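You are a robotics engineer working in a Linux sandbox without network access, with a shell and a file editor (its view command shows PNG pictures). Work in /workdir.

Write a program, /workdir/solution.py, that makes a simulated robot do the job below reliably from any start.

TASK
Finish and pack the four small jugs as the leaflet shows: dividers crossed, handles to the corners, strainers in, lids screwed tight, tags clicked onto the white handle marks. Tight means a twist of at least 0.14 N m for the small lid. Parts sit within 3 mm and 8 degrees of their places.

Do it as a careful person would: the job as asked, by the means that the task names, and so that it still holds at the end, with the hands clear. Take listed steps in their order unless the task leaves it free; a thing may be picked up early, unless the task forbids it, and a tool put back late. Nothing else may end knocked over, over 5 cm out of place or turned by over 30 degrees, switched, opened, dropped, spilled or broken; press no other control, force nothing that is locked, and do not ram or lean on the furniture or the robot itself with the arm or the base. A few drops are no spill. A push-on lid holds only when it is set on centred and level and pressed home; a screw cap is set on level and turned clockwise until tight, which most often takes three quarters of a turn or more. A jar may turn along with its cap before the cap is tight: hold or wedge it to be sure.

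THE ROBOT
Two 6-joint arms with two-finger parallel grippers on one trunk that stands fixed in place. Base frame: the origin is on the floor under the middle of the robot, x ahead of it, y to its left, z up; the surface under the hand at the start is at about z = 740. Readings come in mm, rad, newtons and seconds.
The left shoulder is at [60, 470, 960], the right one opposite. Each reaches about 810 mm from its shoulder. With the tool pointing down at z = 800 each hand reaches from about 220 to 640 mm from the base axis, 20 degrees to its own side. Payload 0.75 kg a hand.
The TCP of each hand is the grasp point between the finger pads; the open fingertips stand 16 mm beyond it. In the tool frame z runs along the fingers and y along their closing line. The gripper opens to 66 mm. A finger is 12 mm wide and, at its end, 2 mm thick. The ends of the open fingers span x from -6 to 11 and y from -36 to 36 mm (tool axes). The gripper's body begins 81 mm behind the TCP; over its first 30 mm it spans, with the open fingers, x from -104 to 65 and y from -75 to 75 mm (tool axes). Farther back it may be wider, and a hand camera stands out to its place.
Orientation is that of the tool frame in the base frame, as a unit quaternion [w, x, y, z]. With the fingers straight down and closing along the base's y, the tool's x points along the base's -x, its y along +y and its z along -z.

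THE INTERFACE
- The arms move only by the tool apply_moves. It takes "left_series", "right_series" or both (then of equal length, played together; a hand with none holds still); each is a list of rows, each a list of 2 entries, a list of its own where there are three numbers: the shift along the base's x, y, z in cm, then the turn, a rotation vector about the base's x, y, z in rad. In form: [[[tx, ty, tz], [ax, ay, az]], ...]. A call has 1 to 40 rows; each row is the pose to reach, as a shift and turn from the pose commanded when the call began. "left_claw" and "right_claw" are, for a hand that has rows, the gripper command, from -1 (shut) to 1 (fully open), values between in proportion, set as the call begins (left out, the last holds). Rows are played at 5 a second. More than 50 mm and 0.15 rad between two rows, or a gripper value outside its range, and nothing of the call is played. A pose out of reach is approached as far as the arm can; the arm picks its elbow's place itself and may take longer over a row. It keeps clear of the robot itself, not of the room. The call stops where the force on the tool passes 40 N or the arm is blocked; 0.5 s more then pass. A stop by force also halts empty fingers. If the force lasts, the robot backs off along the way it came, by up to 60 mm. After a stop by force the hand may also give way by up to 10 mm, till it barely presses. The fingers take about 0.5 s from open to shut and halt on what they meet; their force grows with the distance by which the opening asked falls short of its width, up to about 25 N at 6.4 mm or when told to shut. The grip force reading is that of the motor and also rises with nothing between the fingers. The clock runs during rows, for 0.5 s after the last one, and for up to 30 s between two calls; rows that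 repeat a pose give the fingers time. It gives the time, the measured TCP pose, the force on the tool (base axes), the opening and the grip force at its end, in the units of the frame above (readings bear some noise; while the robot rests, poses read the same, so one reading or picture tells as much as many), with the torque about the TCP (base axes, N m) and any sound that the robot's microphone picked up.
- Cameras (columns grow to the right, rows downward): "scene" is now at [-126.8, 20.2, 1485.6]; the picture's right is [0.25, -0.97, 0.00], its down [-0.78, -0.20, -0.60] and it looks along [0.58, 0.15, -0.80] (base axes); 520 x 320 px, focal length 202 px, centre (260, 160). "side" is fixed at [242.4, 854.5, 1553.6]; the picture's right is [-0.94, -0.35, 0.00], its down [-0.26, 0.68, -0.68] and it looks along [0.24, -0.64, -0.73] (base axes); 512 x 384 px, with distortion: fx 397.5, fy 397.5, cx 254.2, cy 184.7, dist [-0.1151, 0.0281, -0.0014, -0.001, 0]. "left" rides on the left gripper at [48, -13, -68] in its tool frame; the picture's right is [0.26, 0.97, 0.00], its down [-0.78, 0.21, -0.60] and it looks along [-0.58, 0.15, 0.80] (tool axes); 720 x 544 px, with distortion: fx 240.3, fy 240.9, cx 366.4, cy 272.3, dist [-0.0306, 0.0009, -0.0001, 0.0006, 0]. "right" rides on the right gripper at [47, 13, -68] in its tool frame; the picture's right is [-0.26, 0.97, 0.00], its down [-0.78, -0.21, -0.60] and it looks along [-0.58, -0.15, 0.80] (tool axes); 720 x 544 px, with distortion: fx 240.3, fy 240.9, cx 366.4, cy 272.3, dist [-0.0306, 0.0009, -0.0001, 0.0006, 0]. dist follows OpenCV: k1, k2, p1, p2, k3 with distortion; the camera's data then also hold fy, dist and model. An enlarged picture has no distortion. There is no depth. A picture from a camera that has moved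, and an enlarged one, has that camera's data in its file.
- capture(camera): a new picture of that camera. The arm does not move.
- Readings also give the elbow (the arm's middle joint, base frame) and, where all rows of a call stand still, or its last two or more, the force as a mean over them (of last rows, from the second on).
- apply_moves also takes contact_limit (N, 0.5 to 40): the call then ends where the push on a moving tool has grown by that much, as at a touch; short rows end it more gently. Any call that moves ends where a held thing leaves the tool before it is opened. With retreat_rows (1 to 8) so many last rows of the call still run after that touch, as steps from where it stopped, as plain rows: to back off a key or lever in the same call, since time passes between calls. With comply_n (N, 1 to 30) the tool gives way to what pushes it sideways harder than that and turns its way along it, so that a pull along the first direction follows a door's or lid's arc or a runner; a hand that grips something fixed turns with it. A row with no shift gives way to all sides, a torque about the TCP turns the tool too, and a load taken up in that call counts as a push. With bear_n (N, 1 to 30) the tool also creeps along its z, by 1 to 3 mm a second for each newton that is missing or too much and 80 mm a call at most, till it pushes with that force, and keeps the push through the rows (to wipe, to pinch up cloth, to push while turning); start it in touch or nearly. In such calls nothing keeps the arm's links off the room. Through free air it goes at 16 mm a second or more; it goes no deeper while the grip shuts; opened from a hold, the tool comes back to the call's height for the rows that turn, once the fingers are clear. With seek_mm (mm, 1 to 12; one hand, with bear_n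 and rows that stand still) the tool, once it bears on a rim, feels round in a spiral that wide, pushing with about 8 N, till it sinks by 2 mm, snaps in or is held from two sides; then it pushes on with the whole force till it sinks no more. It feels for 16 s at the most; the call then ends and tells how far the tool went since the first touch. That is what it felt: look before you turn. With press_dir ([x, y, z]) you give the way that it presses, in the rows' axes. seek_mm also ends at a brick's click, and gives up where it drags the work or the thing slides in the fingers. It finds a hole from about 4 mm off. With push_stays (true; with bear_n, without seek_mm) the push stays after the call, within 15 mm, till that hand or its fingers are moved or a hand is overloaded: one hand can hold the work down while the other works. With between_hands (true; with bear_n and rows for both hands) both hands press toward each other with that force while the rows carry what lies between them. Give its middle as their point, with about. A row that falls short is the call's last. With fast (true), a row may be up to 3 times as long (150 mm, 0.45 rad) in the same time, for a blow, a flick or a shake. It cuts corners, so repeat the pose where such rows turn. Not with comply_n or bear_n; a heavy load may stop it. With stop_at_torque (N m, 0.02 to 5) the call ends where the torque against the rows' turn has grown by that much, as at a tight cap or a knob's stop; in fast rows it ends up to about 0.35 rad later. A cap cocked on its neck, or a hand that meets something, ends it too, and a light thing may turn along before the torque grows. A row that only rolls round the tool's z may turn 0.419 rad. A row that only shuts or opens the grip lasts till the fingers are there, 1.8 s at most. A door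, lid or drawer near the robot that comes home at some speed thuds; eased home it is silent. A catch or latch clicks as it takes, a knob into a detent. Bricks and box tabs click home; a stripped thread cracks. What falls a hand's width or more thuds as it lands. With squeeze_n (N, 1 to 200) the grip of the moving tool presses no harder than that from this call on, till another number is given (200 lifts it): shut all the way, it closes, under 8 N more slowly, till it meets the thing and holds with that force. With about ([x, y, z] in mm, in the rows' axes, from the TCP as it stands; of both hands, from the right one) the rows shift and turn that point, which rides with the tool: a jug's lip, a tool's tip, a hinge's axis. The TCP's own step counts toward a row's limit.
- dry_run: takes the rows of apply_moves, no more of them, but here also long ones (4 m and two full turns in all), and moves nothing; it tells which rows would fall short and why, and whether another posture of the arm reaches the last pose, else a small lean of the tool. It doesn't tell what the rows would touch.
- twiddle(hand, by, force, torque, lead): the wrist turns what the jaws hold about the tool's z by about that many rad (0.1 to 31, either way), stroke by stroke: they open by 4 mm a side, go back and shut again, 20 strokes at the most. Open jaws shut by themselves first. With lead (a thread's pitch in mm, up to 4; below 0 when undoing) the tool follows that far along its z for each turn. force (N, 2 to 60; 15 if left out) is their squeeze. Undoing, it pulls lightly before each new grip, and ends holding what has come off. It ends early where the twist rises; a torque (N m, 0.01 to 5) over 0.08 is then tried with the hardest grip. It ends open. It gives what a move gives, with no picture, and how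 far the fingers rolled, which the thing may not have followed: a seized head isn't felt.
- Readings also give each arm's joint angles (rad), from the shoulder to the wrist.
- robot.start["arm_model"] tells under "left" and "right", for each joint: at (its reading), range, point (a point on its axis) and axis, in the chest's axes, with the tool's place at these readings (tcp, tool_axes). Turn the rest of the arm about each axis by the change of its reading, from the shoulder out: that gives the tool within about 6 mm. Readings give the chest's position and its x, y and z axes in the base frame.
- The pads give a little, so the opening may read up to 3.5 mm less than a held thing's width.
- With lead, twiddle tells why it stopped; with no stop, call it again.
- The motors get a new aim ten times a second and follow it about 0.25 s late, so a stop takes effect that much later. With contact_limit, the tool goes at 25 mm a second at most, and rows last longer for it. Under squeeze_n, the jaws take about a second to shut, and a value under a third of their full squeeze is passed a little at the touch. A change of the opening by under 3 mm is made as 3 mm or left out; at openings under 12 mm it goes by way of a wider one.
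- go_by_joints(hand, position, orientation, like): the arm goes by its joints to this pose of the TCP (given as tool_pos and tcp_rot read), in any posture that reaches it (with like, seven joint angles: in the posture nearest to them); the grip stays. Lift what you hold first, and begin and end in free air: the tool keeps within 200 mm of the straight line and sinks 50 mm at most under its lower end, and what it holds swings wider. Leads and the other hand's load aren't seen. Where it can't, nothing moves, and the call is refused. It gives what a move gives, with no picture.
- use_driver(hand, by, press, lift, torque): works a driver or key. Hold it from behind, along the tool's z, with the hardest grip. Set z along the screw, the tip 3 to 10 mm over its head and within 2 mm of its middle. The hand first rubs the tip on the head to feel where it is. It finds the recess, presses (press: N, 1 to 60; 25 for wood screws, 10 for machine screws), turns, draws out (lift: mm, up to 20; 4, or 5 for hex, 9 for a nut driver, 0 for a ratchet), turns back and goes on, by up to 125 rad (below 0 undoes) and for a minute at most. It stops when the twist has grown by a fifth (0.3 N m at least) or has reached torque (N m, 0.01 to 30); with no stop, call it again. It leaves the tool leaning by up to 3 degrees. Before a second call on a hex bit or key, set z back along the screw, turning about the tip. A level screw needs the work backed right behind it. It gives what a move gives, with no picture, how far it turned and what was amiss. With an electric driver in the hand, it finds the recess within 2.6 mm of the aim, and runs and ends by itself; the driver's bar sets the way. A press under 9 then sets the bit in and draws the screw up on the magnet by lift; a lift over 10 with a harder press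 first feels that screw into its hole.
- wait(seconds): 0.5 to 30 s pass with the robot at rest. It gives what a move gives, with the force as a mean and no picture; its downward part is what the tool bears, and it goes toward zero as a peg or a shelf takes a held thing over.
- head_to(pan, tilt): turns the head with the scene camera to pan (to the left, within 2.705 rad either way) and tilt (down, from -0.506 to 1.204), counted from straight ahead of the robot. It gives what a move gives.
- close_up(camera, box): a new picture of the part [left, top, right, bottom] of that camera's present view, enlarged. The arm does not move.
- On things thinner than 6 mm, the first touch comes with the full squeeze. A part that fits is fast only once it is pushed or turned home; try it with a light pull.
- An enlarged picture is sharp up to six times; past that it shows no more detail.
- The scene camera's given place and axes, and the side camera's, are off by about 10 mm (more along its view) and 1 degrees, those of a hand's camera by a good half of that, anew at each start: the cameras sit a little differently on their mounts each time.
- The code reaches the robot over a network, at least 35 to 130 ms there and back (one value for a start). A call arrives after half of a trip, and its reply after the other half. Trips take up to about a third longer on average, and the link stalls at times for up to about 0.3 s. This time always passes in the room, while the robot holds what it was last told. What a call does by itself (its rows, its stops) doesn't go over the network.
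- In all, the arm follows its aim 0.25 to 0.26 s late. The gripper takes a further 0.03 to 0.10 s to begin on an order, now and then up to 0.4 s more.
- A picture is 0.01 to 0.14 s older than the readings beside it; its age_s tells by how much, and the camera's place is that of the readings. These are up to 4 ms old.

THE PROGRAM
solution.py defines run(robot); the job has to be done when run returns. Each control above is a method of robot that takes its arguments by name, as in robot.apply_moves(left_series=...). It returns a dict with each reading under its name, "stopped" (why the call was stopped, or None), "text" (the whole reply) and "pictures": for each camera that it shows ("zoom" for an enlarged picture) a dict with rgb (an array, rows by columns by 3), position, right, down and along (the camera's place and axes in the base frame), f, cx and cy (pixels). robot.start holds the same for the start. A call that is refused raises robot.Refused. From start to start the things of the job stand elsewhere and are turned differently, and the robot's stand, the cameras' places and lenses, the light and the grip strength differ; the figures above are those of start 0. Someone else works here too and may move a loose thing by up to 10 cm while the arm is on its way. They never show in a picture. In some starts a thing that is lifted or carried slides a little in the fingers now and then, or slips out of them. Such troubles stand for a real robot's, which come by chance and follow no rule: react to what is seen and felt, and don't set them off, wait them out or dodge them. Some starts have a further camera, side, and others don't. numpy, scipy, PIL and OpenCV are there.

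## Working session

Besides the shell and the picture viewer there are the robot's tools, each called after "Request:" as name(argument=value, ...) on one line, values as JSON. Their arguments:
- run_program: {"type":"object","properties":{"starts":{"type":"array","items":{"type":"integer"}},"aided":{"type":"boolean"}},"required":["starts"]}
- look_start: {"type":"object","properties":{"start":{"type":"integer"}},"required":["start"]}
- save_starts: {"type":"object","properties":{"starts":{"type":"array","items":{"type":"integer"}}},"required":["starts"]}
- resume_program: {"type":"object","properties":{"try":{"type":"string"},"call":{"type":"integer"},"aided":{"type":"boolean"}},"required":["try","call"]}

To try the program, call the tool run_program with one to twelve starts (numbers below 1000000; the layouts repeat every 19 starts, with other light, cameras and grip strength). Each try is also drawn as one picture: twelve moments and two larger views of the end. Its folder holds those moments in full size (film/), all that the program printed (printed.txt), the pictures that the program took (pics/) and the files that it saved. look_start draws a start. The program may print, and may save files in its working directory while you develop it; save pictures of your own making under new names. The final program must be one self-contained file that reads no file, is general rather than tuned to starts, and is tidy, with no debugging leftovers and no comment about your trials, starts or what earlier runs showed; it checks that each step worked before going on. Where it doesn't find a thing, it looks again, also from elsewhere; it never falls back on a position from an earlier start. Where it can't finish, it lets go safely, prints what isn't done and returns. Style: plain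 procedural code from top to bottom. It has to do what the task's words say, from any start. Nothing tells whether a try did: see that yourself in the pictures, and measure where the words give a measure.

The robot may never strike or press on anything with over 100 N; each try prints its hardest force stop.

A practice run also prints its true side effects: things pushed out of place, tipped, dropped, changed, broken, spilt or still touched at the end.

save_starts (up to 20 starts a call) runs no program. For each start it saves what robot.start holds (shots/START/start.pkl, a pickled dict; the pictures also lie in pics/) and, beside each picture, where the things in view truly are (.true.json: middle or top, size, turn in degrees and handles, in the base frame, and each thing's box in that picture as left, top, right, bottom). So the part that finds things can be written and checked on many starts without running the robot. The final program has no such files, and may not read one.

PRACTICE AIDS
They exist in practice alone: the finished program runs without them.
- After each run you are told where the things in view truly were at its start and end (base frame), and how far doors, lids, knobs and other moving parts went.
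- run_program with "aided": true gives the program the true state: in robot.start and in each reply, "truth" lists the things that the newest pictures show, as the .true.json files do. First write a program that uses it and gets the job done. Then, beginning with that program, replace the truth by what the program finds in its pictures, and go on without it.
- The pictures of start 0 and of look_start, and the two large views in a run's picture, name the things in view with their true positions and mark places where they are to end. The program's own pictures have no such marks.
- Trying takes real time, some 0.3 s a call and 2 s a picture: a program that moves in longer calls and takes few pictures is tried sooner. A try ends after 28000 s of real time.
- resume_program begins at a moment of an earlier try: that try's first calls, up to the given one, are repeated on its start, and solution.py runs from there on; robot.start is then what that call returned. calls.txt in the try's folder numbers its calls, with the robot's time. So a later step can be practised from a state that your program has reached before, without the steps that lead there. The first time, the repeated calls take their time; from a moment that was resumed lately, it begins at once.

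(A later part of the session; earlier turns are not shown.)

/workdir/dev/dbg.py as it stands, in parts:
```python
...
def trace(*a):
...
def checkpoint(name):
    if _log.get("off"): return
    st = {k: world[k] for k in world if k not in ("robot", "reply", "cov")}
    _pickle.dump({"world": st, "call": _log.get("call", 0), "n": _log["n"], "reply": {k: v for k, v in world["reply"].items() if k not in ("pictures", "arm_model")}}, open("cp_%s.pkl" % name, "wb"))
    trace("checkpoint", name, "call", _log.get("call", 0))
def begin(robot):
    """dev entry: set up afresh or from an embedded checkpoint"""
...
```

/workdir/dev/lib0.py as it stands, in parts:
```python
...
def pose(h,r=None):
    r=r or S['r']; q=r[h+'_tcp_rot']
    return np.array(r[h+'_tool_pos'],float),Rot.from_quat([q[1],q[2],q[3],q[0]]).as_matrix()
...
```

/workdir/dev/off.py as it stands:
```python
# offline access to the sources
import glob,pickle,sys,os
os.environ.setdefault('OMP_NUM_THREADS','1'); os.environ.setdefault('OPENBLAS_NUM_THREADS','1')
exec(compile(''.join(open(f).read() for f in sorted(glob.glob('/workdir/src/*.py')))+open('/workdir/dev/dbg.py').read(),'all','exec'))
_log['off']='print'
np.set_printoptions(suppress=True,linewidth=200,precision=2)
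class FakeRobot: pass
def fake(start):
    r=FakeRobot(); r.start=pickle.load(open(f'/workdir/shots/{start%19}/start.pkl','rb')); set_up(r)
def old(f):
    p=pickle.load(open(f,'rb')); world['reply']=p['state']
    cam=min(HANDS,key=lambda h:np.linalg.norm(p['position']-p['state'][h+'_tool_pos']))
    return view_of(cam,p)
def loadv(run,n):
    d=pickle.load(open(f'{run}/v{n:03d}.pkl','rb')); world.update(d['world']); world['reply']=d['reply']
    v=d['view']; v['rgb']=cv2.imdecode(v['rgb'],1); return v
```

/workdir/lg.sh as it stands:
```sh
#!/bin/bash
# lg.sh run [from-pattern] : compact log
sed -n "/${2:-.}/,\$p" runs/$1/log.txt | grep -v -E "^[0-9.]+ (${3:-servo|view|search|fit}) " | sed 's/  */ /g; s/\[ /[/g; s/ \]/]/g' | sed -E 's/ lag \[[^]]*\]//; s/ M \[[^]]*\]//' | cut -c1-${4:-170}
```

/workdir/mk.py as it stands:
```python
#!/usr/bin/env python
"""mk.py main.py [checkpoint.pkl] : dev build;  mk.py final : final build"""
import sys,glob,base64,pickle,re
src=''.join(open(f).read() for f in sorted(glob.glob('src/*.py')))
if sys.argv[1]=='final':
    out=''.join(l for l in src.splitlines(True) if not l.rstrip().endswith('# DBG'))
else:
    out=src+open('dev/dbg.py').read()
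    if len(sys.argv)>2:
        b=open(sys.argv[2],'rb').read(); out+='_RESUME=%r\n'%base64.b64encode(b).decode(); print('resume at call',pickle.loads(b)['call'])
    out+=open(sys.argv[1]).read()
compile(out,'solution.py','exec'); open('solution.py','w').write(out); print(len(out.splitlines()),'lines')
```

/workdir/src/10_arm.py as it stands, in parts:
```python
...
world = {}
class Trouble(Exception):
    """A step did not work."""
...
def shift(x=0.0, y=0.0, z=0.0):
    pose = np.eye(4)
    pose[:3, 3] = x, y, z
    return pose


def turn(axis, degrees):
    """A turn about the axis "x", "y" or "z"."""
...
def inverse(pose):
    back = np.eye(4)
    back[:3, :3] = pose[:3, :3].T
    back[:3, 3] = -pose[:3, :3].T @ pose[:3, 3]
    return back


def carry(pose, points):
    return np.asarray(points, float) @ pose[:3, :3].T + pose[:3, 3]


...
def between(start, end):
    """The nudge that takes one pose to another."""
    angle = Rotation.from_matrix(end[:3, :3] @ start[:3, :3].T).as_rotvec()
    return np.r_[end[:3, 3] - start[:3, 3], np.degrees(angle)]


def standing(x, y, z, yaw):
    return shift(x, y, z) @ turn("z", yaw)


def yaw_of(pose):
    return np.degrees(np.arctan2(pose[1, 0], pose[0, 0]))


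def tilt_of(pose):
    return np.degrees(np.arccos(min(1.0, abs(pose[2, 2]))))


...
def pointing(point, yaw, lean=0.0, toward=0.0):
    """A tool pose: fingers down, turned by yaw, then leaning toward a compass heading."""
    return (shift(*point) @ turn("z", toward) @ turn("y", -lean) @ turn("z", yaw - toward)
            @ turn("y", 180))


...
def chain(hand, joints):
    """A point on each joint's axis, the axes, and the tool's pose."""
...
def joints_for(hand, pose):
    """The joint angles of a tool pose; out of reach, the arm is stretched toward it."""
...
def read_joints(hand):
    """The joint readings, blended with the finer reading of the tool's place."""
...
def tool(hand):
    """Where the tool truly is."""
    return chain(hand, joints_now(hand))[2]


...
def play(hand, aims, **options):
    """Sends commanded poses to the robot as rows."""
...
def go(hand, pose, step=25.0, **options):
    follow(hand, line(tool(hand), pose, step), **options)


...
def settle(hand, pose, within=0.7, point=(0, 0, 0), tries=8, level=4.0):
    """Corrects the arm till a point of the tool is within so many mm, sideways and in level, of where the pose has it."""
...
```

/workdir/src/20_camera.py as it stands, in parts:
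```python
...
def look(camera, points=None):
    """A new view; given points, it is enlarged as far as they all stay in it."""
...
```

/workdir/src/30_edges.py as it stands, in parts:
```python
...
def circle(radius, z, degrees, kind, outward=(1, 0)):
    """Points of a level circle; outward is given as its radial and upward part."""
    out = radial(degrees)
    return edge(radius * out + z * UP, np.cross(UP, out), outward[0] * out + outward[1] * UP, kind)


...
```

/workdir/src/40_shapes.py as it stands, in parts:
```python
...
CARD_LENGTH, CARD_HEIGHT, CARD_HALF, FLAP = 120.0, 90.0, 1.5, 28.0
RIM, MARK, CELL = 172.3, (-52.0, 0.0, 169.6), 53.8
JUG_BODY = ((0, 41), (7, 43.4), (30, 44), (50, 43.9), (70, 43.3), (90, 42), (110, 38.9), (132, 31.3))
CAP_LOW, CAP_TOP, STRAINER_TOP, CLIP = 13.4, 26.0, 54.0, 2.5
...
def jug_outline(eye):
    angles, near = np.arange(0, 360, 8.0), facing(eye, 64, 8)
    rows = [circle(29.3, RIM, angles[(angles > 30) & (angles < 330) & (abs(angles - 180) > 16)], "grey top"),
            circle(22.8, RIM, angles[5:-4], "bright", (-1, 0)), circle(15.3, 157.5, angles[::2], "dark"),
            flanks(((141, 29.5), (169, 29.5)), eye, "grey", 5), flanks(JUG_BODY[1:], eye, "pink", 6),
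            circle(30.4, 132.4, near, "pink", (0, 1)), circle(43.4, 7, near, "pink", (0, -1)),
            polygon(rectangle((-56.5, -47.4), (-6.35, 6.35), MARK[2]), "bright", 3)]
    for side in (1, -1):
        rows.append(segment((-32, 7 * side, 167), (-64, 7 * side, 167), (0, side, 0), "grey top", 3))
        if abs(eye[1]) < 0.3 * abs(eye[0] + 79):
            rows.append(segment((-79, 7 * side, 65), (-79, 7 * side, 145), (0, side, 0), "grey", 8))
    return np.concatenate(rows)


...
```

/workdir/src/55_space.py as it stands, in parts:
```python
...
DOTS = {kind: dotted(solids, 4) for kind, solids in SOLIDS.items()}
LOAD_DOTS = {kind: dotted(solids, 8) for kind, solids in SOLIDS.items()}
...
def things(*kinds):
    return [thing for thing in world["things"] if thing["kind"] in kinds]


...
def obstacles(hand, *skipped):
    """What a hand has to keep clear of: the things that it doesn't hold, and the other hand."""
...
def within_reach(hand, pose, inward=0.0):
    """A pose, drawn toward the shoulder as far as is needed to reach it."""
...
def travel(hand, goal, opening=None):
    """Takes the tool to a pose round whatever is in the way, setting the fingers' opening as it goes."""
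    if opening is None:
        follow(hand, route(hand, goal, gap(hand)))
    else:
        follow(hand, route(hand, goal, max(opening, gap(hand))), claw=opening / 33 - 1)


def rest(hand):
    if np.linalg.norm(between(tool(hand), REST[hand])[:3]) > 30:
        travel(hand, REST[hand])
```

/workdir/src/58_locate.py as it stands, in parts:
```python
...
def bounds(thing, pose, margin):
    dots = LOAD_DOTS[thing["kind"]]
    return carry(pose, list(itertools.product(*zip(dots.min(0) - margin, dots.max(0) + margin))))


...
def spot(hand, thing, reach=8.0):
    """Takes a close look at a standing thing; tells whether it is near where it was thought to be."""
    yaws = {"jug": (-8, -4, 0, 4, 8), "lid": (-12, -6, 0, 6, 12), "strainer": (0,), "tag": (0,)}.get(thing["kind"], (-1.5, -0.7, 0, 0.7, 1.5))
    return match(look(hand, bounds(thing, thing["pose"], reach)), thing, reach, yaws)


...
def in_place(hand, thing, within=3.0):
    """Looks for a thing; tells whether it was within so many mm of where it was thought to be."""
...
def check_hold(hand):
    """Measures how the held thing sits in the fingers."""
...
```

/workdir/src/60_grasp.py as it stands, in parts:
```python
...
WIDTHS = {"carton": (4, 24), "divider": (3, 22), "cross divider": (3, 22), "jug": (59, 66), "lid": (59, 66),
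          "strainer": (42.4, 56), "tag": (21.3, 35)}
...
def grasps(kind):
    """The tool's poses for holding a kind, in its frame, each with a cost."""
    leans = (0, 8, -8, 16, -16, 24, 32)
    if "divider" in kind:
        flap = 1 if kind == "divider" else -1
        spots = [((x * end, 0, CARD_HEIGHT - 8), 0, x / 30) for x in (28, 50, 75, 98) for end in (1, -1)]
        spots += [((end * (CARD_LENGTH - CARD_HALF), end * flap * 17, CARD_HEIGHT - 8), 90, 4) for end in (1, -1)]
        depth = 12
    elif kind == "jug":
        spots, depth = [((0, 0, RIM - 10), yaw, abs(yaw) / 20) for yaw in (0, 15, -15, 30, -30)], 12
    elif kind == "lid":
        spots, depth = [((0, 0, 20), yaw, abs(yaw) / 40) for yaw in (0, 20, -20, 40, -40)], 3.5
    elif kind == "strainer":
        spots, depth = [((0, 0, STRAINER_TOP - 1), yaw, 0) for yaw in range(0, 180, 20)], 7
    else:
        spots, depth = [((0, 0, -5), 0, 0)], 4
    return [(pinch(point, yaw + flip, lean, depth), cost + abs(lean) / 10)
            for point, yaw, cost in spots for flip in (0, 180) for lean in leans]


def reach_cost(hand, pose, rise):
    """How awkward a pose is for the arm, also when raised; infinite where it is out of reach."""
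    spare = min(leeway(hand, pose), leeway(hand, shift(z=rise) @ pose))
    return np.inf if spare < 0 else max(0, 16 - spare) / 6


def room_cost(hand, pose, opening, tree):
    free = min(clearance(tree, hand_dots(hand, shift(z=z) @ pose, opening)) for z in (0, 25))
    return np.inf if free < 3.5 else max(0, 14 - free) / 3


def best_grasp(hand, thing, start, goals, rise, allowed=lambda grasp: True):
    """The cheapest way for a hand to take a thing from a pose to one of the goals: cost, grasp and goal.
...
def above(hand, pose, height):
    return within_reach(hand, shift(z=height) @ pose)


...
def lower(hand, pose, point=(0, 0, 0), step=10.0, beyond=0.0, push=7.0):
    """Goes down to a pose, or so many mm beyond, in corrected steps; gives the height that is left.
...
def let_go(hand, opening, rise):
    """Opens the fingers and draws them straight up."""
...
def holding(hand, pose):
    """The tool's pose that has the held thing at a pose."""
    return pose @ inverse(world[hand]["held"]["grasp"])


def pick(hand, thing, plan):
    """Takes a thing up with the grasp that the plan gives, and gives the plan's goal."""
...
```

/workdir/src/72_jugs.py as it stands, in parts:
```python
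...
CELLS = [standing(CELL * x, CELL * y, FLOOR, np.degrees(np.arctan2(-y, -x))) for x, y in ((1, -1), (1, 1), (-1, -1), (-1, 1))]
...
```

View /workdir/runs/016_start0/film.png

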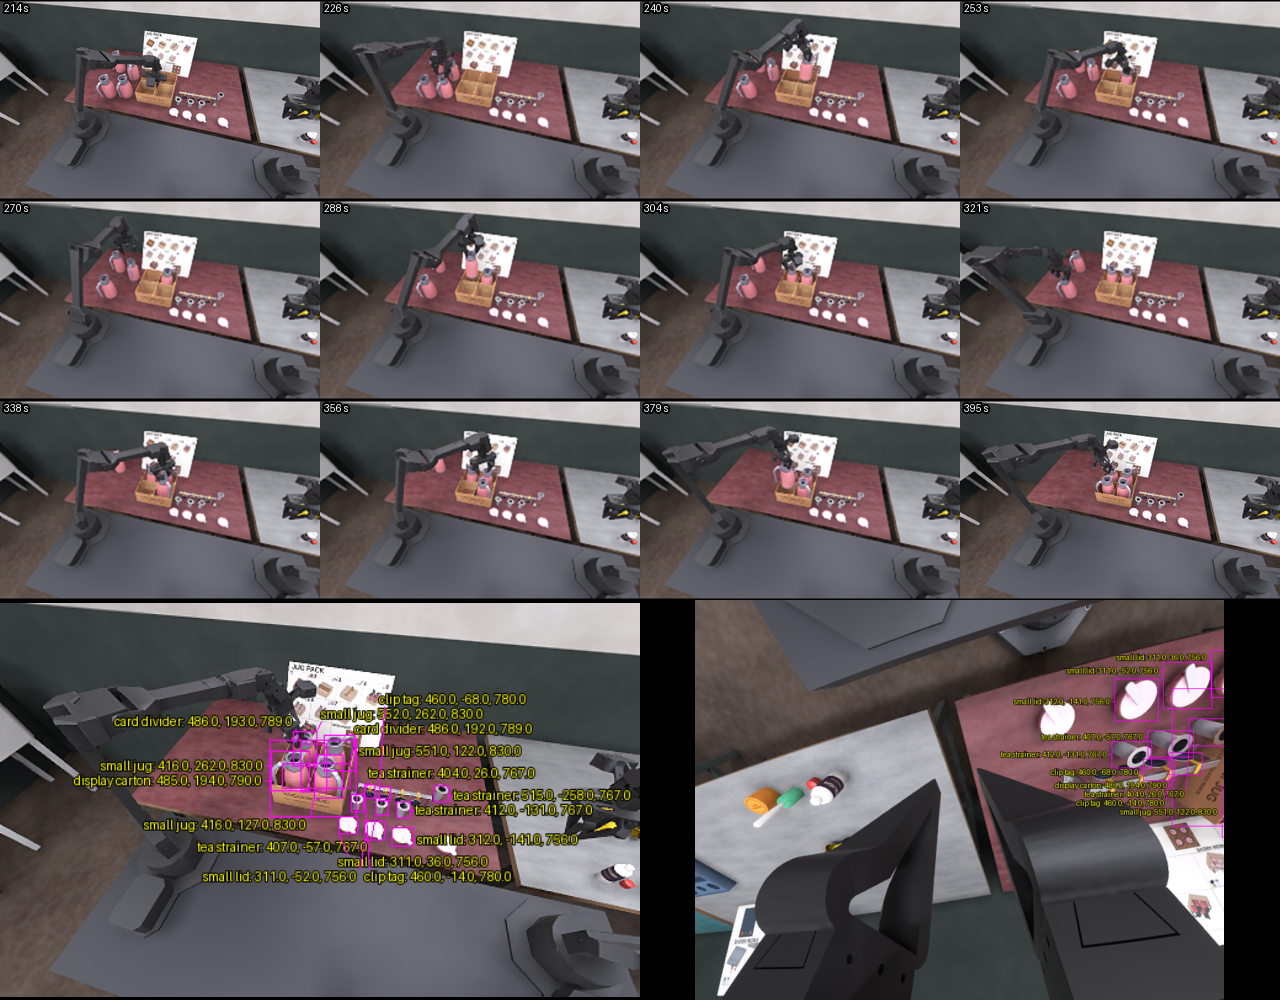

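```bash
cd /workdir && cat tr.py; python - <<'E'
import json,glob
for s in range(19):
    T={}
    for f in glob.glob(f'shots/{s}/pics/*.true.json'):
        d=json.load(open(f))
        for t in (d if isinstance(d,list) else d.get('things',d)):
            if isinstance(t,dict):
                key=(t.get('name'),tuple(round(x) for x in (t.get('middle') or t.get('top'))[:2]))
                T[key]=t
    out={}
    for (n,p),t in sorted(T.items()):
        out.setdefault(n,[]).append(p)
    print(s,{k:v for k,v in out.items() if k in('display carton','small lid','tea strainer')})
E
```

```text
import json,glob,sys
for s in range(19):
    th={}
    for f in sorted(glob.glob(f'shots/{s}/pics/*.true.json')):
        for t in json.load(open(f))['things']:
            th[(t['name'],tuple(t['centre']))]=t
    print('== start',s)
    for k in sorted(th):
        t=th[k]
        print('  ',t['name'],t['centre'],t['size'],t['yaw'],t['tilt'],{kk:v for kk,v in t.items() if kk not in('name','centre','size','yaw','tilt','box','foot_top_z')})Traceback (most recent call last):
  File "<stdin>", line 8, in <module>
TypeError: 'NoneType' object is not subscriptable
```

```bash
cd /workdir && python - <<'E'
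import json,glob
for s in range(19):
    th={}
    for f in sorted(glob.glob(f'shots/{s}/pics/*.true.json')):
        for t in json.load(open(f))['things']:
            th[(t['name'],tuple(round(x) for x in t['centre'][:2]))]=t
    out={}
    for (n,p),t in sorted(th.items()):
        out.setdefault(n.split()[-1],[]).append(p+((round(t['yaw']),) if n=='small lid' else ()))
    print(s,*[f"{k}: {' '.join(str(x).replace(' ','') for x in v)}" for k,v in out.items() if k in('carton','lid','strainer')])
E
cat shots/0/pics/000_scene.true.json | head -c 1500
```

```text
0 carton: (489,194) lid: (311,-52,32) (311,36,38) (312,-141,43) strainer: (404,26) (407,-57) (412,-131) (515,-258)
1 carton: (470,215) lid: (311,-52,32) (311,36,38) (312,-141,43) strainer: (400,-129) (402,40) (404,-43) (407,-199)
2 carton: (505,190) lid: (311,-52,32) (311,36,38) (312,-141,43) strainer: (315,152) (397,-211) (397,-140) (398,-61)
3 carton: (460,210) lid: (311,-52,32) (311,36,38) (312,-141,43) strainer: (396,16) (397,-68) (401,-197) (407,-137)
4 carton: (473,220) lid: (311,-52,32) (311,36,38) (312,-141,43) strainer: (397,-141) (397,-55) (397,20) (404,-220)
5
6 carton: (460,210) lid: (311,-52,32) (311,36,38) (312,-141,43) strainer: (397,-57) (401,-216) (403,16) (406,-129)
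7 carton: (441,216) lid: (311,-52,32) (311,36,38) (312,-141,43) strainer: (397,-57) (400,5) (401,-146) (405,-227)
8 carton: (460,210) lid: (311,-52,32) (311,36,38) (312,-141,43) strainer: (397,-134) (398,13) (399,-70) (407,-213)
9 carton: (459,212) lid: (311,-52,32) (311,36,38) (312,-141,43) strainer: (398,6) (403,-144) (404,-70) (410,-261)
10
11
12
13
14 carton: (490,212) lid: (311,-52,32) (311,36,38) (312,-141,43) strainer: (396,-124) (402,-53) (409,23) (411,-211)
15 carton: (460,210) lid: (311,-52,32) (311,36,38) (312,-141,43) strainer: (397,-134) (403,-64) (404,22) (405,-207)
16 carton: (470,224) lid: (311,-52,32) (311,36,38) (312,-141,43) strainer: (398,53) (399,-229) (402,-36) (410,-102)
17 carton: (460,210) lid: (311,-52,32) (311,36,38) (312,-141,43) strainer: (403,-234) (403,-50) (406,13) (407,-135)
18 carton: (500,217) lid: (311,-52,32) (311,36,38) (312,-141,43) strainer: (334,133) (407,-146) (408,-240) (410,-40)
{"time_s": 0.0, "things": [{"name": "display carton", "centre": [489.0, 194.0, 790.0], "size": [251.0, 251.0, 100.0], "yaw": -90.0, "tilt": 0, "foot_top_z": [740.0, 840.0], "box": [219, 108, 289, 172]}, {"name": "card divider", "centre": [535.0, -90.0, 785.0], "size": [240.0, 56.0, 90.0], "yaw": -90.0, "tilt": 0, "foot_top_z": [740.0, 830.0], "box": [292, 131, 351, 154]}, {"name": "card divider", "centre": [618.0, -72.0, 785.0], "size": [240.0, 56.0, 90.0], "yaw": -99.0, "tilt": 180, "foot_top_z": [740.0, 830.0], "box": [292, 113, 346, 139]}, {"name": "small jug", "centre": [383.0, 412.0, 826.0], "size": [128.0, 88.0, 172.0], "yaw": -2.0, "tilt": 0, "foot_top_z": [740.0, 912.0], "box": [189, 117, 217, 158]}, {"name": "tea strainer", "centre": [404.0, 26.0, 767.0], "size": [42.0, 42.0, 54.0], "yaw": -86.0, "tilt": 0, "foot_top_z": [740.0, 794.0], "box":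 [285, 155, 295, 169]}, {"name": "small jug", "centre": [353.0, 533.0, 826.0], "size": [128.0, 88.0, 172.0], "yaw": -5.0, "tilt": 0, "foot_top_z": [740.0, 912.0], "box": [157, 117, 191, 158]}, {"name": "tea strainer", "centre": [407.0, -57.0, 767.0], "size": [42.0, 42.0, 54.0], "yaw": -103.0, "tilt": 0, "foot_top_z": [740.0, 794.0], "box": [305, 158, 315, 172]}, {"name": "small jug", "centre": [566.0, 418.0, 826.0], "size": [128.0, 88.0, 172.0], "yaw": 19.0, "tilt": 0, "foot_top_z": [740.0, 912.0], "box": [206, 91, 227, 130]}, {"name": "tea strainer", "centre": [412.0, -131.0, 767.0], "size": [42.0, 42.0, 54.0], "yaw": -92.0, "t
```

```bash
cd /workdir && ls runs/*/R.pkl; python - <<'E'
import pickle,glob,numpy as np
np.set_printoptions(suppress=True,linewidth=220,precision=2)
R=pickle.load(open(glob.glob('runs/*/R.pkl')[0],'rb'))
for j in (4,3,0):
    rows=[r for r in R if r[0]==j]
    q0,m0=rows[0][1],rows[0][2]
    print('joint',j)
    for _,q,m in rows[:32]: print('%.2f'%np.degrees(q-q0)[j], np.degrees(m-m0))
E
```

```text
runs/011_start0/R.pkl
runs/015_start10/R.pklTraceback (most recent call last):
  File "<stdin>", line 6, in <module>
IndexError: list index out of range
```

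```bash
cd /workdir && python - <<'E'
import pickle,glob,numpy as np
np.set_printoptions(suppress=True,linewidth=220,precision=2)
R=pickle.load(open('runs/015_start10/R.pkl','rb'))
for j in (4,0,2):
    rows=[r for r in R if r[0]==j]
    q0,m0=rows[0][1],rows[0][2]
    print('joint',j)
    for _,q,m in rows[:26]: print('%.2f'%np.degrees(q-q0)[j], np.degrees(m-m0))
E
```

```text
joint 4
0.00 [0. 0. 0. 0. 0. 0.]
0.10 [ 0.    0.02  0.02  0.   -0.    0.  ]
0.20 [ 0.    0.04  0.02 -0.07  0.19 -0.04]
0.30 [-0.    0.06  0.03 -0.05  0.22 -0.04]
0.40 [-0.    0.05  0.15 -0.05  0.2  -0.05]
0.50 [ 0.01  0.05  0.22 -0.06  0.21 -0.04]
0.60 [-0.01  0.05  0.3  -0.08  0.2  -0.05]
0.70 [ 0.01  0.07  0.28 -0.23  0.78 -0.04]
0.80 [ 0.01  0.08  0.29 -0.22  0.78 -0.04]
0.90 [ 0.02  0.08  0.29 -0.22  0.78 -0.04]
0.80 [ 0.02  0.09  0.3  -0.22  0.78 -0.04]
0.70 [ 0.02  0.09  0.3  -0.22  0.78 -0.03]
0.60 [ 0.02  0.1   0.31 -0.22  0.77 -0.03]
0.50 [ 0.03  0.11  0.31 -0.23  0.8  -0.03]
0.40 [ 0.04  0.11  0.3  -0.05  0.67 -0.03]
0.30 [ 0.04  0.11  0.32 -0.05  0.6  -0.03]
0.20 [ 0.03  0.1   0.45 -0.31  0.08 -0.04]
0.10 [ 0.03  0.08  0.52 -0.31  0.04 -0.04]
0.00 [ 0.03  0.16  0.4  -0.29  0.18 -0.04]
-0.10 [ 0.05  0.15  0.38 -0.32  0.14 -0.03]
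-0.20 [ 0.05  0.11  0.59 -0.3  -0.54 -0.03]
-0.30 [ 0.05  0.12  0.62 -0.3  -0.62 -0.03]
-0.40 [ 0.05  0.12  0.63 -0.3  -0.61 -0.03]
-0.50 [ 0.05  0.16  0.56 -0.3  -0.54 -0.03]
-0.60 [ 0.06  0.18  0.52 -0.3  -0.53 -0.03]
-0.70 [ 0.06  0.18  0.51 -0.3  -0.53 -0.03]
joint 0
0.00 [0. 0. 0. 0. 0. 0.]
0.04 [ 0.03 -0.01 -0.01 -0.02 -0.04  0.01]
0.08 [ 0.13 -0.02 -0.01 -0.02 -0.03  0.01]
0.12 [ 0.13 -0.02 -0.01 -0.02 -0.03  0.01]
0.16 [ 0.13 -0.02 -0.01 -0.02 -0.03  0.01]
0.20 [ 0.14 -0.02 -0.01 -0.02 -0.03  0.01]
0.24 [ 0.24 -0.02 -0.   -0.    0.01  0.19]
0.28 [ 0.25 -0.02 -0.   -0.    0.01  0.19]
0.32 [ 0.33  0.   -0.    0.   -0.    0.3 ]
0.36 [ 0.33 -0.03  0.07  0.01 -0.03  0.3 ]
0.32 [ 0.34  0.   -0.    0.01 -0.01  0.31]
0.28 [ 0.34  0.   -0.    0.01 -0.01  0.31]
0.24 [ 0.34 -0.03  0.07  0.01 -0.03  0.31]
0.20 [ 0.34 -0.   -0.    0.01 -0.    0.31]
0.16 [ 0.34 -0.   -0.02  0.01  0.03  0.31]
0.12 [ 0.34 -0.01 -0.01  0.01 -0.    0.31]
0.08 [ 0.34 -0.01 -0.01  0.01 -0.    0.31]
0.04 [ 0.34 -0.04  0.06  0.01 -0.03  0.31]
0.00 [ 0.3  -0.05  0.16 -0.04 -0.18  0.21]
-0.04 [ 0.24 -0.06  0.18 -0.02 -0.17  0.12]
-0.08 [ 0.22 -0.06  0.18 -0.03 -0.17  0.11]
-0.12 [ 0.22 -0.06  0.18 -0.03 -0.17  0.11]
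-0.16 [ 0.16 -0.06  0.18 -0.01 -0.16  0.02]
-0.20 [ 0.16 -0.06  0.18 -0.01 -0.16  0.02]
-0.24 [-0.05 -0.06  0.18  0.19 -0.18 -0.09]
-0.28 [-0.05 -0.06  0.18  0.25 -0.18  0.02]
joint 2
0.00 [0. 0. 0. 0. 0. 0.]
0.15 [ 0.01  0.01  0.    0.02 -0.12  0.  ]
0.30 [ 0.02 -0.02  0.31  0.01 -0.3   0.  ]
0.45 [0.03 0.02 0.35 0.03 0.12 0.01]
0.60 [0.03 0.01 0.4  0.03 0.11 0.01]
0.75 [ 0.06 -0.02  0.73  0.03 -0.11  0.02]
0.90 [ 0.05 -0.03  1.1   0.06 -0.34  0.01]
1.05 [ 0.06 -0.03  1.11  0.05 -0.31  0.01]
1.20 [ 0.06 -0.03  1.14  0.04 -0.22  0.02]
1.35 [ 0.05 -0.04  1.13  0.16  0.11  0.02]
1.20 [ 0.05 -0.04  1.13  0.16  0.11  0.02]
1.05 [ 0.06 -0.    1.07  0.15  0.21  0.03]
0.90 [ 0.05  0.02  1.06  0.13 -0.09  0.01]
0.75 [ 0.05  0.03  1.05  0.13 -0.1   0.01]
0.60 [ 0.05  0.03  0.92  0.14 -0.02  0.01]
0.45 [ 0.05  0.02  0.72  0.15 -0.16  0.01]
0.30 [ 0.04  0.06  0.68  0.15 -0.16  0.01]
0.15 [0.04 0.08 0.38 0.15 0.11 0.01]
0.00 [0.06 0.09 0.22 0.13 0.11 0.02]
-0.15 [0.07 0.08 0.22 0.13 0.11 0.02]
-0.30 [ 0.06  0.08 -0.26  0.13  0.22  0.03]
-0.45 [ 0.06  0.12 -0.36  0.15  0.19  0.03]
-0.60 [ 0.05  0.12 -0.37  0.15  0.19  0.02]
-0.75 [ 0.03  0.11 -0.41  0.14  0.18  0.02]
-0.90 [ 0.04  0.13 -0.95  0.12  0.29  0.03]
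-1.05 [ 0.04  0.13 -0.93  0.14  0.14  0.02]
```

```bash
cd /workdir && cat > dev/e8.py <<'E'
def run(robot):
    begin(robot); h='left'
    travel(h,pointing((500,170,990),-30)); go(h,pointing((500,170,960),-30))
    R=[]
    for j,st in ((4,.1),(0,.04),(2,.15)):
        q=joints_for(h,world[h]['aim'])
        for d in [1]*10+[-1]*16:
            q=q.copy(); q[j]+=np.radians(st*d); P=chain(h,q)[2]; play(h,[P@turn('z',1.3),P]); R.append((j,q,read_joints(h)))
    _pickle.dump(R,open('R.pkl','wb'))
E
python mk.py dev/e8.py runs/012_start10/cp_stock.pkl
```

```text
resume at call 34
1586 lines
```

Request:
resume_program(try="012_start10", call=34)

```text
start 10: the program ran to its end; ended at 150 s after 80 calls; force stops 0; side effects: none; picture: runs/017_start10/film.png
truly, at the start (base frame, mm): 
truly, at the end (base frame, mm):
```

```bash
cd /workdir && python - <<'E'
import pickle,glob,numpy as np
np.set_printoptions(suppress=True,linewidth=220,precision=2)
R=pickle.load(open('runs/017_start10/R.pkl','rb'))
for j in (4,0,2):
    rows=[r for r in R if r[0]==j]
    q0,m0=rows[0][1],rows[0][2]
    print('joint',j)
    for _,q,m in rows[:26]: print('%.2f'%np.degrees(q-q0)[j], np.degrees(m-m0))
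E
```

```text
joint 4
0.00 [0. 0. 0. 0. 0. 0.]
0.10 [ 0.04 -0.18  0.31  0.01 -0.19 -0.37]
0.20 [ 0.06 -0.3   0.54 -0.04 -0.21 -0.25]
0.30 [ 0.07 -0.34  0.58 -0.01  0.07 -0.2 ]
0.40 [ 0.08 -0.43  0.71 -0.04 -0.15 -0.32]
0.50 [ 0.07 -0.47  0.71 -0.04  0.16 -0.51]
0.60 [ 0.07 -0.47  0.71  0.12  0.1  -0.52]
0.70 [ 0.08 -0.52  0.78 -0.04  0.14 -0.01]
0.80 [ 0.08 -0.55  0.79  0.05  0.39 -0.44]
0.90 [ 0.07 -0.55  0.71 -0.06  0.41 -0.2 ]
0.80 [ 0.08 -0.59  0.86 -0.04  0.19 -0.31]
0.70 [ 0.08 -0.66  0.98 -0.02 -0.02 -0.4 ]
0.60 [ 0.1  -0.64  0.88 -0.02  0.27 -0.43]
0.50 [ 0.09 -0.66  0.88  0.12  0.11 -0.67]
0.40 [ 0.06 -0.68  0.87  0.14  0.01 -0.33]
0.30 [ 0.08 -0.72  0.91 -0.03 -0.13 -0.02]
0.20 [ 0.09 -0.76  0.9  -0.04 -0.38 -0.75]
0.10 [ 0.08 -0.79  0.8   0.02 -0.43 -0.51]
0.00 [ 0.07 -0.77  0.72 -0.05 -0.17 -0.13]
-0.10 [ 0.08 -0.79  0.73  0.05 -0.49 -0.59]
-0.20 [ 0.08 -0.83  0.73 -0.02 -0.59 -0.24]
-0.30 [ 0.06 -0.85  0.73 -0.07 -0.67 -0.33]
-0.40 [ 0.09 -0.87  0.71 -0.13 -0.59 -0.13]
-0.50 [ 0.07 -0.87  0.72 -0.03 -0.97 -0.26]
-0.60 [ 0.05 -0.88  0.71  0.01 -0.83 -0.34]
-0.70 [ 0.05 -0.89  0.71 -0.06 -0.91 -0.6 ]
joint 0
0.00 [0. 0. 0. 0. 0. 0.]
0.04 [ 0.02  0.02 -0.07  0.02  0.04 -0.06]
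0.08 [ 0.02  0.01 -0.08  0.02  0.04 -0.21]
0.12 [ 0.07 -0.02 -0.07  0.01  0.04 -0.04]
0.16 [ 0.09 -0.06  0.    0.01  0.02 -0.34]
0.20 [ 0.11 -0.03 -0.08  0.01  0.04 -0.07]
0.24 [ 0.17 -0.04 -0.08 -0.    0.05 -0.12]
0.28 [ 0.26 -0.07 -0.01  0.   -0.09 -0.37]
0.32 [ 0.29 -0.09  0.1   0.02 -0.31  0.02]
0.36 [ 0.29 -0.06  0.02  0.13  0.03 -0.17]
0.32 [ 0.28 -0.07  0.01  0.14  0.03 -0.12]
0.28 [ 0.29 -0.11  0.03  0.13  0.03 -0.29]
0.24 [ 0.29 -0.12  0.02  0.14  0.03 -0.36]
0.20 [ 0.29 -0.15  0.03  0.15  0.02 -0.17]
0.16 [ 0.27 -0.14  0.02  0.16  0.01 -0.05]
0.12 [ 0.28 -0.15  0.05  0.15 -0.04 -0.4 ]
0.08 [ 0.27 -0.15  0.04  0.15 -0.05 -0.36]
0.04 [ 0.22 -0.19  0.14  0.14 -0.27 -0.27]
0.00 [ 0.18 -0.22  0.22  0.13 -0.34 -0.36]
-0.04 [ 0.01 -0.24  0.23  0.3  -0.18 -0.26]
-0.08 [ 0.   -0.24  0.23  0.3  -0.18 -0.06]
-0.12 [-0.01 -0.25  0.24  0.14 -0.15 -0.45]
-0.16 [-0.01 -0.24  0.23  0.14 -0.16 -0.33]
-0.20 [-0.01 -0.25  0.22  0.18 -0.18 -0.15]
-0.24 [-0.01 -0.27  0.21  0.15 -0.19 -0.06]
-0.28 [-0.12 -0.29  0.2   0.13 -0.18 -0.14]
joint 2
0.00 [0. 0. 0. 0. 0. 0.]
0.15 [ 0.01 -0.    0.01  0.12 -0.11  0.12]
0.30 [ 0.01 -0.01  0.03  0.12  0.13  0.01]
0.45 [ 0.02 -0.01  0.02  0.11  0.21 -0.19]
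0.60 [ 0.01 -0.01  0.02  0.12  0.21 -0.14]
0.75 [-0.01 -0.04  0.24  0.16  0.09 -0.07]
0.90 [-0.   -0.06  0.45  0.06  0.09 -0.12]
1.05 [ 0.01 -0.05  0.7   0.09 -0.06 -0.15]
1.20 [ 0.02 -0.07  0.74  0.09 -0.07 -0.27]
1.35 [ 0.03 -0.05  1.27  0.06 -0.06  0.  ]
1.20 [ 0.   -0.1   1.44  0.08 -0.38 -0.01]
1.05 [-0.02 -0.09  1.45 -0.01 -0.32 -0.09]
0.90 [-0.02 -0.07  1.36 -0.02 -0.21 -0.17]
0.75 [-0.   -0.06  0.86 -0.04  0.06 -0.12]
0.60 [-0.   -0.08  0.84 -0.06  0.02 -0.15]
0.45 [-0.01 -0.07  0.56 -0.04  0.04 -0.28]
0.30 [-0.02 -0.06  0.46 -0.03  0.04 -0.01]
0.15 [ 0.   -0.06  0.27 -0.05  0.08 -0.2 ]
0.00 [ 0.   -0.04  0.19 -0.05  0.11 -0.11]
-0.15 [ 0.   -0.06  0.17 -0.04  0.09 -0.2 ]
-0.30 [ 0.   -0.05 -0.   -0.13 -0.19 -0.15]
-0.45 [ 0.01 -0.06 -0.   -0.14 -0.19 -0.19]
-0.60 [ 0.01 -0.05 -0.24 -0.14  0.03 -0.19]
-0.75 [ 0.   -0.05 -0.76 -0.14  0.2  -0.31]
-0.90 [-0.   -0.09 -0.76 -0.12 -0.08  0.05]
-1.05 [ 0.01 -0.1  -0.75 -0.13 -0.15 -0.31]
```

```bash
cd /workdir && cat > src/65_relay.py <<'E'


# ---------------------------------------------------------------- bringing small parts to the left hand

def stages(thing):
    """Free places that both arms reach."""
    if thing["kind"] == "tag":
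        rail = things("rail")[0]["pose"]
        poses = [rail @ standing(x, 0, CLIP, yaw) for x in (-88, -81) for yaw in (0, 180)]
    else:
        poses = [standing(x, y, thing["pose"][2, 3], 0) for x in range(310, 420, 20) for y in range(-20, 61, 20)]
    others = cKDTree(np.concatenate([carry(other["pose"], DOTS[other["kind"]]) for other in world["things"]
                                     if other is not thing and other["kind"] != "rail"]))
    free = [pose for pose in poses if others.query(carry(pose, LOAD_DOTS[thing["kind"]]))[0].min() > 14]
    return sorted(free, key=lambda pose: pose[0, 3] + abs(pose[1, 3]))[:6]


def hover(hand, pose_of, support=None):
    """Carries the held thing to a pose that hangs on its hold and on its support, and looks at both there."""
    for _ in range(4):
        travel(hand, within_reach(hand, holding(hand, pose_of())))
        if not check_hold(hand):
            raise Trouble("the %s is not in the hand" % world[hand]["held"]["kind"])
        if support is None or in_place(hand, support):
            return


def bring_near(thing, plan):
    """The right hand sets a thing down where the left one can take it."""
    rest("left")
    yaws = (0,) if thing["kind"] == "tag" else range(0, 360, 45)
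    places = stages(thing)
    if not places:
        raise Trouble("there is no room to pass on a %s" % thing["kind"])
    stage = min(places, key=lambda pose: plan(pose)[0])
    stage = pick("right", thing, lambda: best_grasp("right", thing, thing["pose"], [stage @ turn("z", yaw) for yaw in yaws], 35))
    go("right", above("right", tool("right"), 35), 10)
    hover("right", lambda: shift(z=35) @ stage)
    foot = thing["grasp"][:3, 3]
    settle("right", holding("right", shift(z=28) @ stage), 1.0 if thing["kind"] == "tag" else 3.0, foot)
    lower("right", holding("right", stage), foot)
    thing["pose"] = shift(z=stage[2, 3] - thing["pose"][2, 3]) @ thing["pose"]
    let_go("right", WIDTHS[thing["kind"]][1], 50)
    in_place("right", thing)
    rest("right")


def fetch(kind, goals, rise, allowed=lambda grasp: True):
    """The left hand takes the nearest loose thing of a kind for one of the goals; gives the thing and that goal."""
    thing = min((thing for thing in things(kind) if thing["on"] is None),
                key=lambda thing: np.linalg.norm(thing["pose"][:3, 3] - world["left"]["shoulder"]))

    def plan(start):
        return best_grasp("left", thing, start, goals(), rise, allowed)

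    trace("PLAN", kind, thing["pose"][:3, 3], float(plan(thing["pose"])[0]))  # DBG
    if plan(thing["pose"])[0] > 6:
        bring_near(thing, plan)
    goal = pick("left", thing, lambda: plan(thing["pose"]))
    go("left", above("left", tool("left"), 35), 10)
    return thing, goal
E
cat > src/74_strainers.py <<'E'


# ---------------------------------------------------------------- strainers

def put_strainer(jug):
    """The strainer's body is led into the neck; its flange is let go just over the rim."""
    release = RIM - STRAINER_TOP + 8
    strainer, goal = fetch("strainer", lambda: [jug["pose"] @ standing(0, 0, release, yaw) for yaw in range(0, 360, 30)], 45)
    yaw = yaw_of(inverse(jug["pose"]) @ goal)

    def posed(z):
        return jug["pose"] @ standing(0, 0, z, yaw)

    hover("left", lambda: posed(RIM + 14), jug)
    foot = strainer["grasp"][:3, 3]
    settle("left", holding("left", posed(NECK + 8)), 1.0, foot, 10)
    look("left", bounds(strainer, strainer["pose"], 10))  # DBG
    left = lower("left", holding("left", posed(release)), foot)
    trace("LEFT", float(left), between(posed(release), strainer["pose"]))  # DBG
    look("left", bounds(strainer, strainer["pose"], 10))  # DBG
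    let_go("left", 52, 45)
    strainer["pose"], strainer["on"] = posed(SEAT), jug
    spot("left", jug)
    spot("left", strainer)
    trace("RESULT", between(posed(SEAT), strainer["pose"]))  # DBG
E
python - <<'E'
import re
p='/workdir/src/40_shapes.py'; s=open(p).read()
s=s.replace("RIM, MARK, CELL = 172.3, (-52.0, 0.0, 169.6), 53.8","RIM, NECK, SEAT, MARK, CELL = 172.3, 157.5, 105.2, (-52.0, 0.0, 169.6), 53.8").replace("circle(15.3, 157.5,","circle(15.3, NECK,")
open(p,'w').write(s)
p='/workdir/src/60_grasp.py'; s=open(p).read()
s=s.replace("for yaw in range(0, 180, 20)], 7","for yaw in range(0, 180, 30)], 5")
s=s.replace("""        spots, depth = [((0, 0, 20), yaw, abs(yaw) / 40) for yaw in (0, 20, -20, 40, -40)], 3.5""","""        spots, depth = [((0, 0, 21), yaw, abs(yaw) / 40) for yaw in (0, 20, -20, 40, -40)], 3.5""")
open(p,'w').write(s)
E
cat > dev/e9.py <<'E'
def packed():
    c=things('carton')[0]
    return [min(things('jug'),key=lambda j:np.linalg.norm((j['pose']-c['pose']@cell)[:3,3])) for cell in CELLS]
def run(robot):
    begin(robot)
    try:
        for k,jug in enumerate(packed()):
            put_strainer(jug)
            checkpoint('str%d'%k)
    except Trouble as e: print('TROUBLE',e)
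E
python mk.py dev/e9.py runs/016_start0/cp_jug3.pkl
```

```text
resume at call 294
1673 lines
```

Request:
resume_program(try="016_start0", call=294)

```text
start 0: the program ran to its end; ended at 456 s after 28 calls; force stops 0; side effects: none; picture: runs/018_start0/film.png
truly, at the start (base frame, mm): display carton middle [489.0, 194.0, 790.0], turned -90.0 degrees; card divider middle [535.0, -90.0, 785.0], turned -90.0 degrees; card divider middle [618.0, -72.0, 785.0], turned -99.0 degrees; small jug middle [383.0, 412.0, 826.0], turned -2.0 degrees; tea strainer middle [404.0, 26.0, 767.0], turned -86.0 degrees; small jug middle [353.0, 533.0, 826.0], turned -5.0 degrees; tea strainer middle [407.0, -57.0, 767.0], turned -103.0 degrees; small jug middle [566.0, 418.0, 826.0], turned 19.0 degrees; tea strainer middle [412.0, -131.0, 767.0], turned -92.0 degrees; small jug middle [632.0, 583.0, 826.0], turned -9.0 degrees; tea strainer middle [515.0, -258.0, 767.0], turned -88.0 degrees; small lid middle [311.0, 36.0, 756.0], turned 38.0 degrees; clip tag middle [460.0, -14.0, 780.0], turned -90.0 degrees; small lid middle [311.0, -52.0, 756.0], turned 32.0 degrees; clip tag middle [460.0, -68.0, 780.0], turned -90.0 degrees; small lid middle [312.0, -141.0, 756.0], turned 43.0 degrees
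truly, at the end (base frame, mm): display carton middle [485.0, 194.0, 790.0], turned -90.0 degrees; card divider middle [486.0, 192.0, 789.0], turned -90.0 degrees; card divider middle [486.0, 193.0, 789.0], turned 0.0 degrees; small jug middle [551.0, 122.0, 830.0], turned 135.0 degrees; tea strainer middle [372.0, 3.0, 767.0], turned -86.0 degrees; small jug middle [416.0, 127.0, 830.0], turned 45.0 degrees; tea strainer middle [407.0, -57.0, 767.0], turned -103.0 degrees; small jug middle [552.0, 262.0, 830.0], turned -135.0 degrees; tea strainer middle [412.0, -131.0, 767.0], turned -92.0 degrees; small jug middle [416.0, 262.0, 830.0], turned -45.0 degrees; tea strainer middle [515.0, -258.0, 767.0], turned -88.0 degrees; small lid middle [311.0, 36.0, 756.0], turned 38.0 degrees; clip tag middle [460.0, -14.0, 780.0], turned -90.0 degrees; small lid middle [311.0, -52.0, 756.0], turned 32.0 degrees; clip tag middle [460.0, -68.0, 780.0], turned -90.0 degrees; small lid middle [312.0, -141.0, 756.0], turned 43.0 degrees
TROUBLE the left hand could not take a strainer
```

```bash
cd /workdir && ./lg.sh 018_start0 . 'servo|search|fit' 150 | head -60
```

```text
394.9 PLAN strainer [402. 24. 740.] inf
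394.9 route left 0 0 13 [30.0, 30.0]
404.0 play left 14 {} at [262.92 521.82 1080.35] F [1.9, -0.1, -3.3] gap 66.00 0.00 
404.0 PICK right strainer 3.47 [-0. -6.32 62.63] lean 16.00 yaw 90.00
404.0 route right 0 0 19 [30.0, np.float64(29.78002957155818)]
425.0 play right 20 {'right_claw': 0.696969696969697} at [393.45 21.7 858.21] F [-7.4, -11.0, -0.6] gap 55.90 0.10 
425.0 view 76 right
425.0 match strainer [401.49 23.41 739.37] 0.02 0.01 by [-0.51 -0.59 -0.63 0.01 -0. 0.02] found 0.96 0.96
426.6 play right 4 {} at [402.71 17.15 829.58] F [1.4, 1.8, 2.5] gap 55.90 0.00 
426.6 view 77 right
426.6 match strainer [401.41 23.73 739.01] 0.03 0.00 by [-0.07 0.32 -0.36 0. -0. 0.01] found 0.93 0.93
427.9 play right 3 {} at [400.64 16.96 817.03] F [0.3, 1.0, 2.3] gap 55.90 0.00 
429.0 play right 3 {} at [401.11 17.19 807.65] F [0.8, 1.2, 2.4] gap 55.90 0.10 
430.0 play right 2 {} at [402.05 16.73 801.41] F [2.2, 1.4, 1.7] gap 55.90 0.00 
431.6 play right 4 {'right_claw': np.float64(-1.0)} at [401.95 16.1 800.45] F [-0.8, -1.9, 5.4] gap 40.70 25.30 
433.1 play right 5 {} at [401.47 15.36 838.18] F [2.4, 3.5, -4.7] gap 40.70 24.80 
433.1 route right 0 0 5 [np.float64(16.41887061269194), np.float64(28.517795048729823)]
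434.9 play right 6 {} at [372.17 -8.58 836.43] F [6.9, 10.4, -3.3] gap 40.70 25.00 
434.9 view 78 right
434.9 hold strainer pose [372.3 -1.64 775.09] -0.31 tilt 0.39 found 0.96
436.1 play right 2 {} at [371.09 -7.5 836.5] F [6.3, 8.6, -2.7] gap 40.70 25.30 
437.0 play right 2 {} at [370.05 -7.45 836.29] F [5.0, 6.6, -3.7] gap 40.70 24.90 
438.0 play right 2 {} at [369.12 -7.44 836.53] F [1.9, 1.2, -3.8] gap 40.70 24.50 
438.9 play right 2 {} at [369.12 -7.35 836.85] F [-1.8, -1.8, -4.1] gap 40.70 25.40 
439.9 play right 2 {} at [368.71 -6.4 837.41] F [3.4, 2.8, -2.3] gap 40.70 24.60 
441.0 play right 2 {} at [370.29 -6.07 837.83] F [1.3, 2.5, -3.4] gap 40.70 24.40 
441.9 play right 2 {} at [369.07 -6.42 838.01] F [2.0, 2.6, -2.7] gap 40.70 24.70 
442.9 play right 2 {} at [368.64 -7.84 837.73] F [-1.5, -2.3, -2.0] gap 40.70 25.00 
444.2 play right 4 {} at [370.89 -6.33 828.72] F [-4.7, -5.2, 1.3] gap 40.70 25.80 
445.4 play right 3 {} at [371.02 -7.04 819.78] F [-2.5, -2.8, 1.1] gap 40.70 25.10 
446.6 play right 3 {} at [371.79 -6.38 811.48] F [1.7, 2.0, 2.0] gap 40.70 24.90 
447.7 play right 3 {} at [369.07 -5.88 801.91] F [1.7, 1.7, 3.1] gap 40.70 24.90 
449.3 play right 4 {'right_claw': np.float64(0.696969696969697)} at [368.82 -5.72 800.96] F [0.5, 1.8, 2.3] gap 55.90 0.00 
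451.4 play right 8 {} at [367.9 -4.92 851.55] F [0.2, 0.5, -5.0] gap 55.90 0.00 
451.4 view 79 right
451.4 match strainer [368.75 0.67 739.3] -0.12 0.01 by [-0.21 -0.36 -0.7 0.01 -0. 0.02] found 0.94 0.94
451.4 route right 0 0 18 [30.0, 30.0]
456.0 play right 19 {} at [251.86 -433.81 1021.89] F [3.7, 0.3, 0.8] gap 55.90 0.00 
```

```bash
cd /workdir && cat > dev/t2.py <<'E'
exec(open('/workdir/dev/off.py').read())
v=loadv('runs/018_start0',79)
s=min(things('strainer'),key=lambda t:abs(t['pose'][1,3]))
c=things('carton')[0]; jug=min(things('jug'),key=lambda j:np.linalg.norm((j['pose']-c['pose']@CELLS[0])[:3,3]))
print(jug['pose'][:3,3])
world['things']=[t for t in world['things']]
tree=obstacles('left',s)
for g,cost in grasps('strainer'):
    P=s['pose']@g; r=reach_cost('left',P,35)
    rg=min(reach_cost('left',jug['pose']@standing(0,0,126,y)@g,45) for y in range(0,360,30))
    if r<np.inf and rg<np.inf: print('%4d %3d'%(yaw_of(g),tilt_of(g)),g[:2,2].round(2),'%.1f %.1f'%(r,rg),'%.1f'%room_cost('left',P,56,tree))
E
timeout 100 python dev/t2.py | head -50; python - <<'E'
import glob,os
for f in sorted(glob.glob('/workdir/runs/013_start0/pics/*.png'))[:5]: print(f)
E
```

```text
[534.88 134.54 747.15]
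 180   7 [0.14 0.  ] 0.0 2.2 inf
 180   7 [-0.14  0.  ] 1.3 1.3 inf
 180  15 [0.28 0.  ] 0.0 0.0 inf
 180  24 [0.41 0.  ] 0.0 0.0 inf
 180  32 [0.53 0.  ] 0.0 0.0 inf
   0   7 [-0.14  0.  ] 1.0 2.2 inf
   0   7 [ 0.14 -0.  ] 0.0 1.3 inf
   0  15 [-0.28  0.  ] 2.2 0.0 inf
   0  15 [ 0.28 -0.  ] 0.0 0.0 inf
-150   7 [0.12 0.07] 0.3 2.2 inf
-150   7 [-0.12 -0.07] 0.5 1.3 inf
-150  15 [0.24 0.14] 0.4 0.0 inf
-150  15 [-0.24 -0.14] 0.8 0.0 inf
-150  24 [0.35 0.2 ] 0.6 0.0 inf
-150  32 [0.46 0.26] 0.9 0.0 inf
  30   7 [-0.12 -0.07] 0.4 2.2 inf
  30   7 [0.12 0.07] 0.3 1.3 inf
  30  15 [-0.24 -0.14] 0.7 0.0 inf
  30  15 [0.24 0.14] 0.4 0.0 inf
  30  24 [-0.35 -0.2 ] 1.1 0.0 inf
  30  32 [-0.46 -0.26] 1.6 0.0 inf
-120   7 [0.07 0.12] 0.9 2.2 inf
-120   7 [-0.07 -0.12] 0.0 1.3 inf
-120  15 [0.14 0.24] 1.8 0.0 inf
-120  15 [-0.14 -0.24] 0.0 0.0 inf
  59   7 [-0.07 -0.12] 0.0 2.2 inf
  59   7 [0.07 0.12] 1.1 1.3 inf
  59  15 [-0.14 -0.24] 0.0 0.0 inf
  59  15 [0.14 0.24] 2.1 0.0 inf
  59  24 [-0.2  -0.35] 0.0 0.0 inf
  59  32 [-0.26 -0.46] 0.0 0.0 inf
 -90   7 [0.   0.14] 1.4 2.2 inf
 -90   7 [-0.   -0.14] 0.0 1.3 inf
 -90  15 [-0.   -0.28] 0.0 0.0 inf
  89   7 [-0.   -0.14] 0.0 2.2 inf
  89   7 [0.   0.14] 1.8 1.3 inf
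  89  15 [-0.   -0.28] 0.0 0.0 inf
  89  24 [-0.   -0.41] 0.0 0.0 inf
  89  32 [-0.   -0.53] 0.0 0.0 inf
 120   7 [ 0.07 -0.12] 0.0 2.2 inf
 120   7 [-0.07  0.12] 2.4 1.3 inf
 120  15 [ 0.14 -0.24] 0.0 0.0 inf
 120  24 [ 0.2  -0.35] 0.0 0.0 inf
 120  32 [ 0.26 -0.46] 1.7 0.0 inf
 -29   7 [-0.12  0.07] 1.5 2.2 inf
 -29   7 [ 0.12 -0.07] 0.0 1.3 inf
 -29  15 [ 0.24 -0.14] 0.0 0.0 inf
 149   7 [ 0.12 -0.07] 0.0 2.2 inf
 149   7 [-0.12  0.07] 2.0 1.3 inf
/workdir/runs/013_start0/pics/046_zoom.png
/workdir/runs/013_start0/pics/051_zoom.png
/workdir/runs/013_start0/pics/062_zoom.png
/workdir/runs/013_start0/pics/064_zoom.png
/workdir/runs/013_start0/pics/067_zoom.png
```

```bash
cd /workdir && python - <<'E'
from PIL import Image
import glob
fs=sorted(glob.glob('runs/013_start0/film/*.png')); print(fs)
ims=[Image.open(f) for f in fs]; print(ims[0].size)
a=Image.open('start0/pics/000_side.png')
import pickle
s=pickle.load(open('shots/0/start.pkl','rb'))
im=Image.fromarray(s['pictures']['side']['rgb']).crop((300,20,470,190)).resize((680,680),Image.LANCZOS)
im2=Image.fromarray(s['pictures']['scene']['rgb']).crop((200,30,420,140)).resize((880,440),Image.LANCZOS)
m=Image.new('RGB',(1560,680)); m.paste(im,(0,0)); m.paste(im2,(680,0)); m=m.point(lambda v:min(255,int((v/255)**.55*255))); m.save('/tmp/m.png')
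E
```

```text
['runs/013_start0/film/00_0s.png', 'runs/013_start0/film/01_17s.png', 'runs/013_start0/film/02_31s.png', 'runs/013_start0/film/03_55s.png', 'runs/013_start0/film/04_72s.png', 'runs/013_start0/film/05_87s.png', 'runs/013_start0/film/06_105s.png', 'runs/013_start0/film/07_117s.png', 'runs/013_start0/film/08_140s.png', 'runs/013_start0/film/09_166s.png', 'runs/013_start0/film/10_188s.png', 'runs/013_start0/film/11_215s.png']
(640, 400)
```

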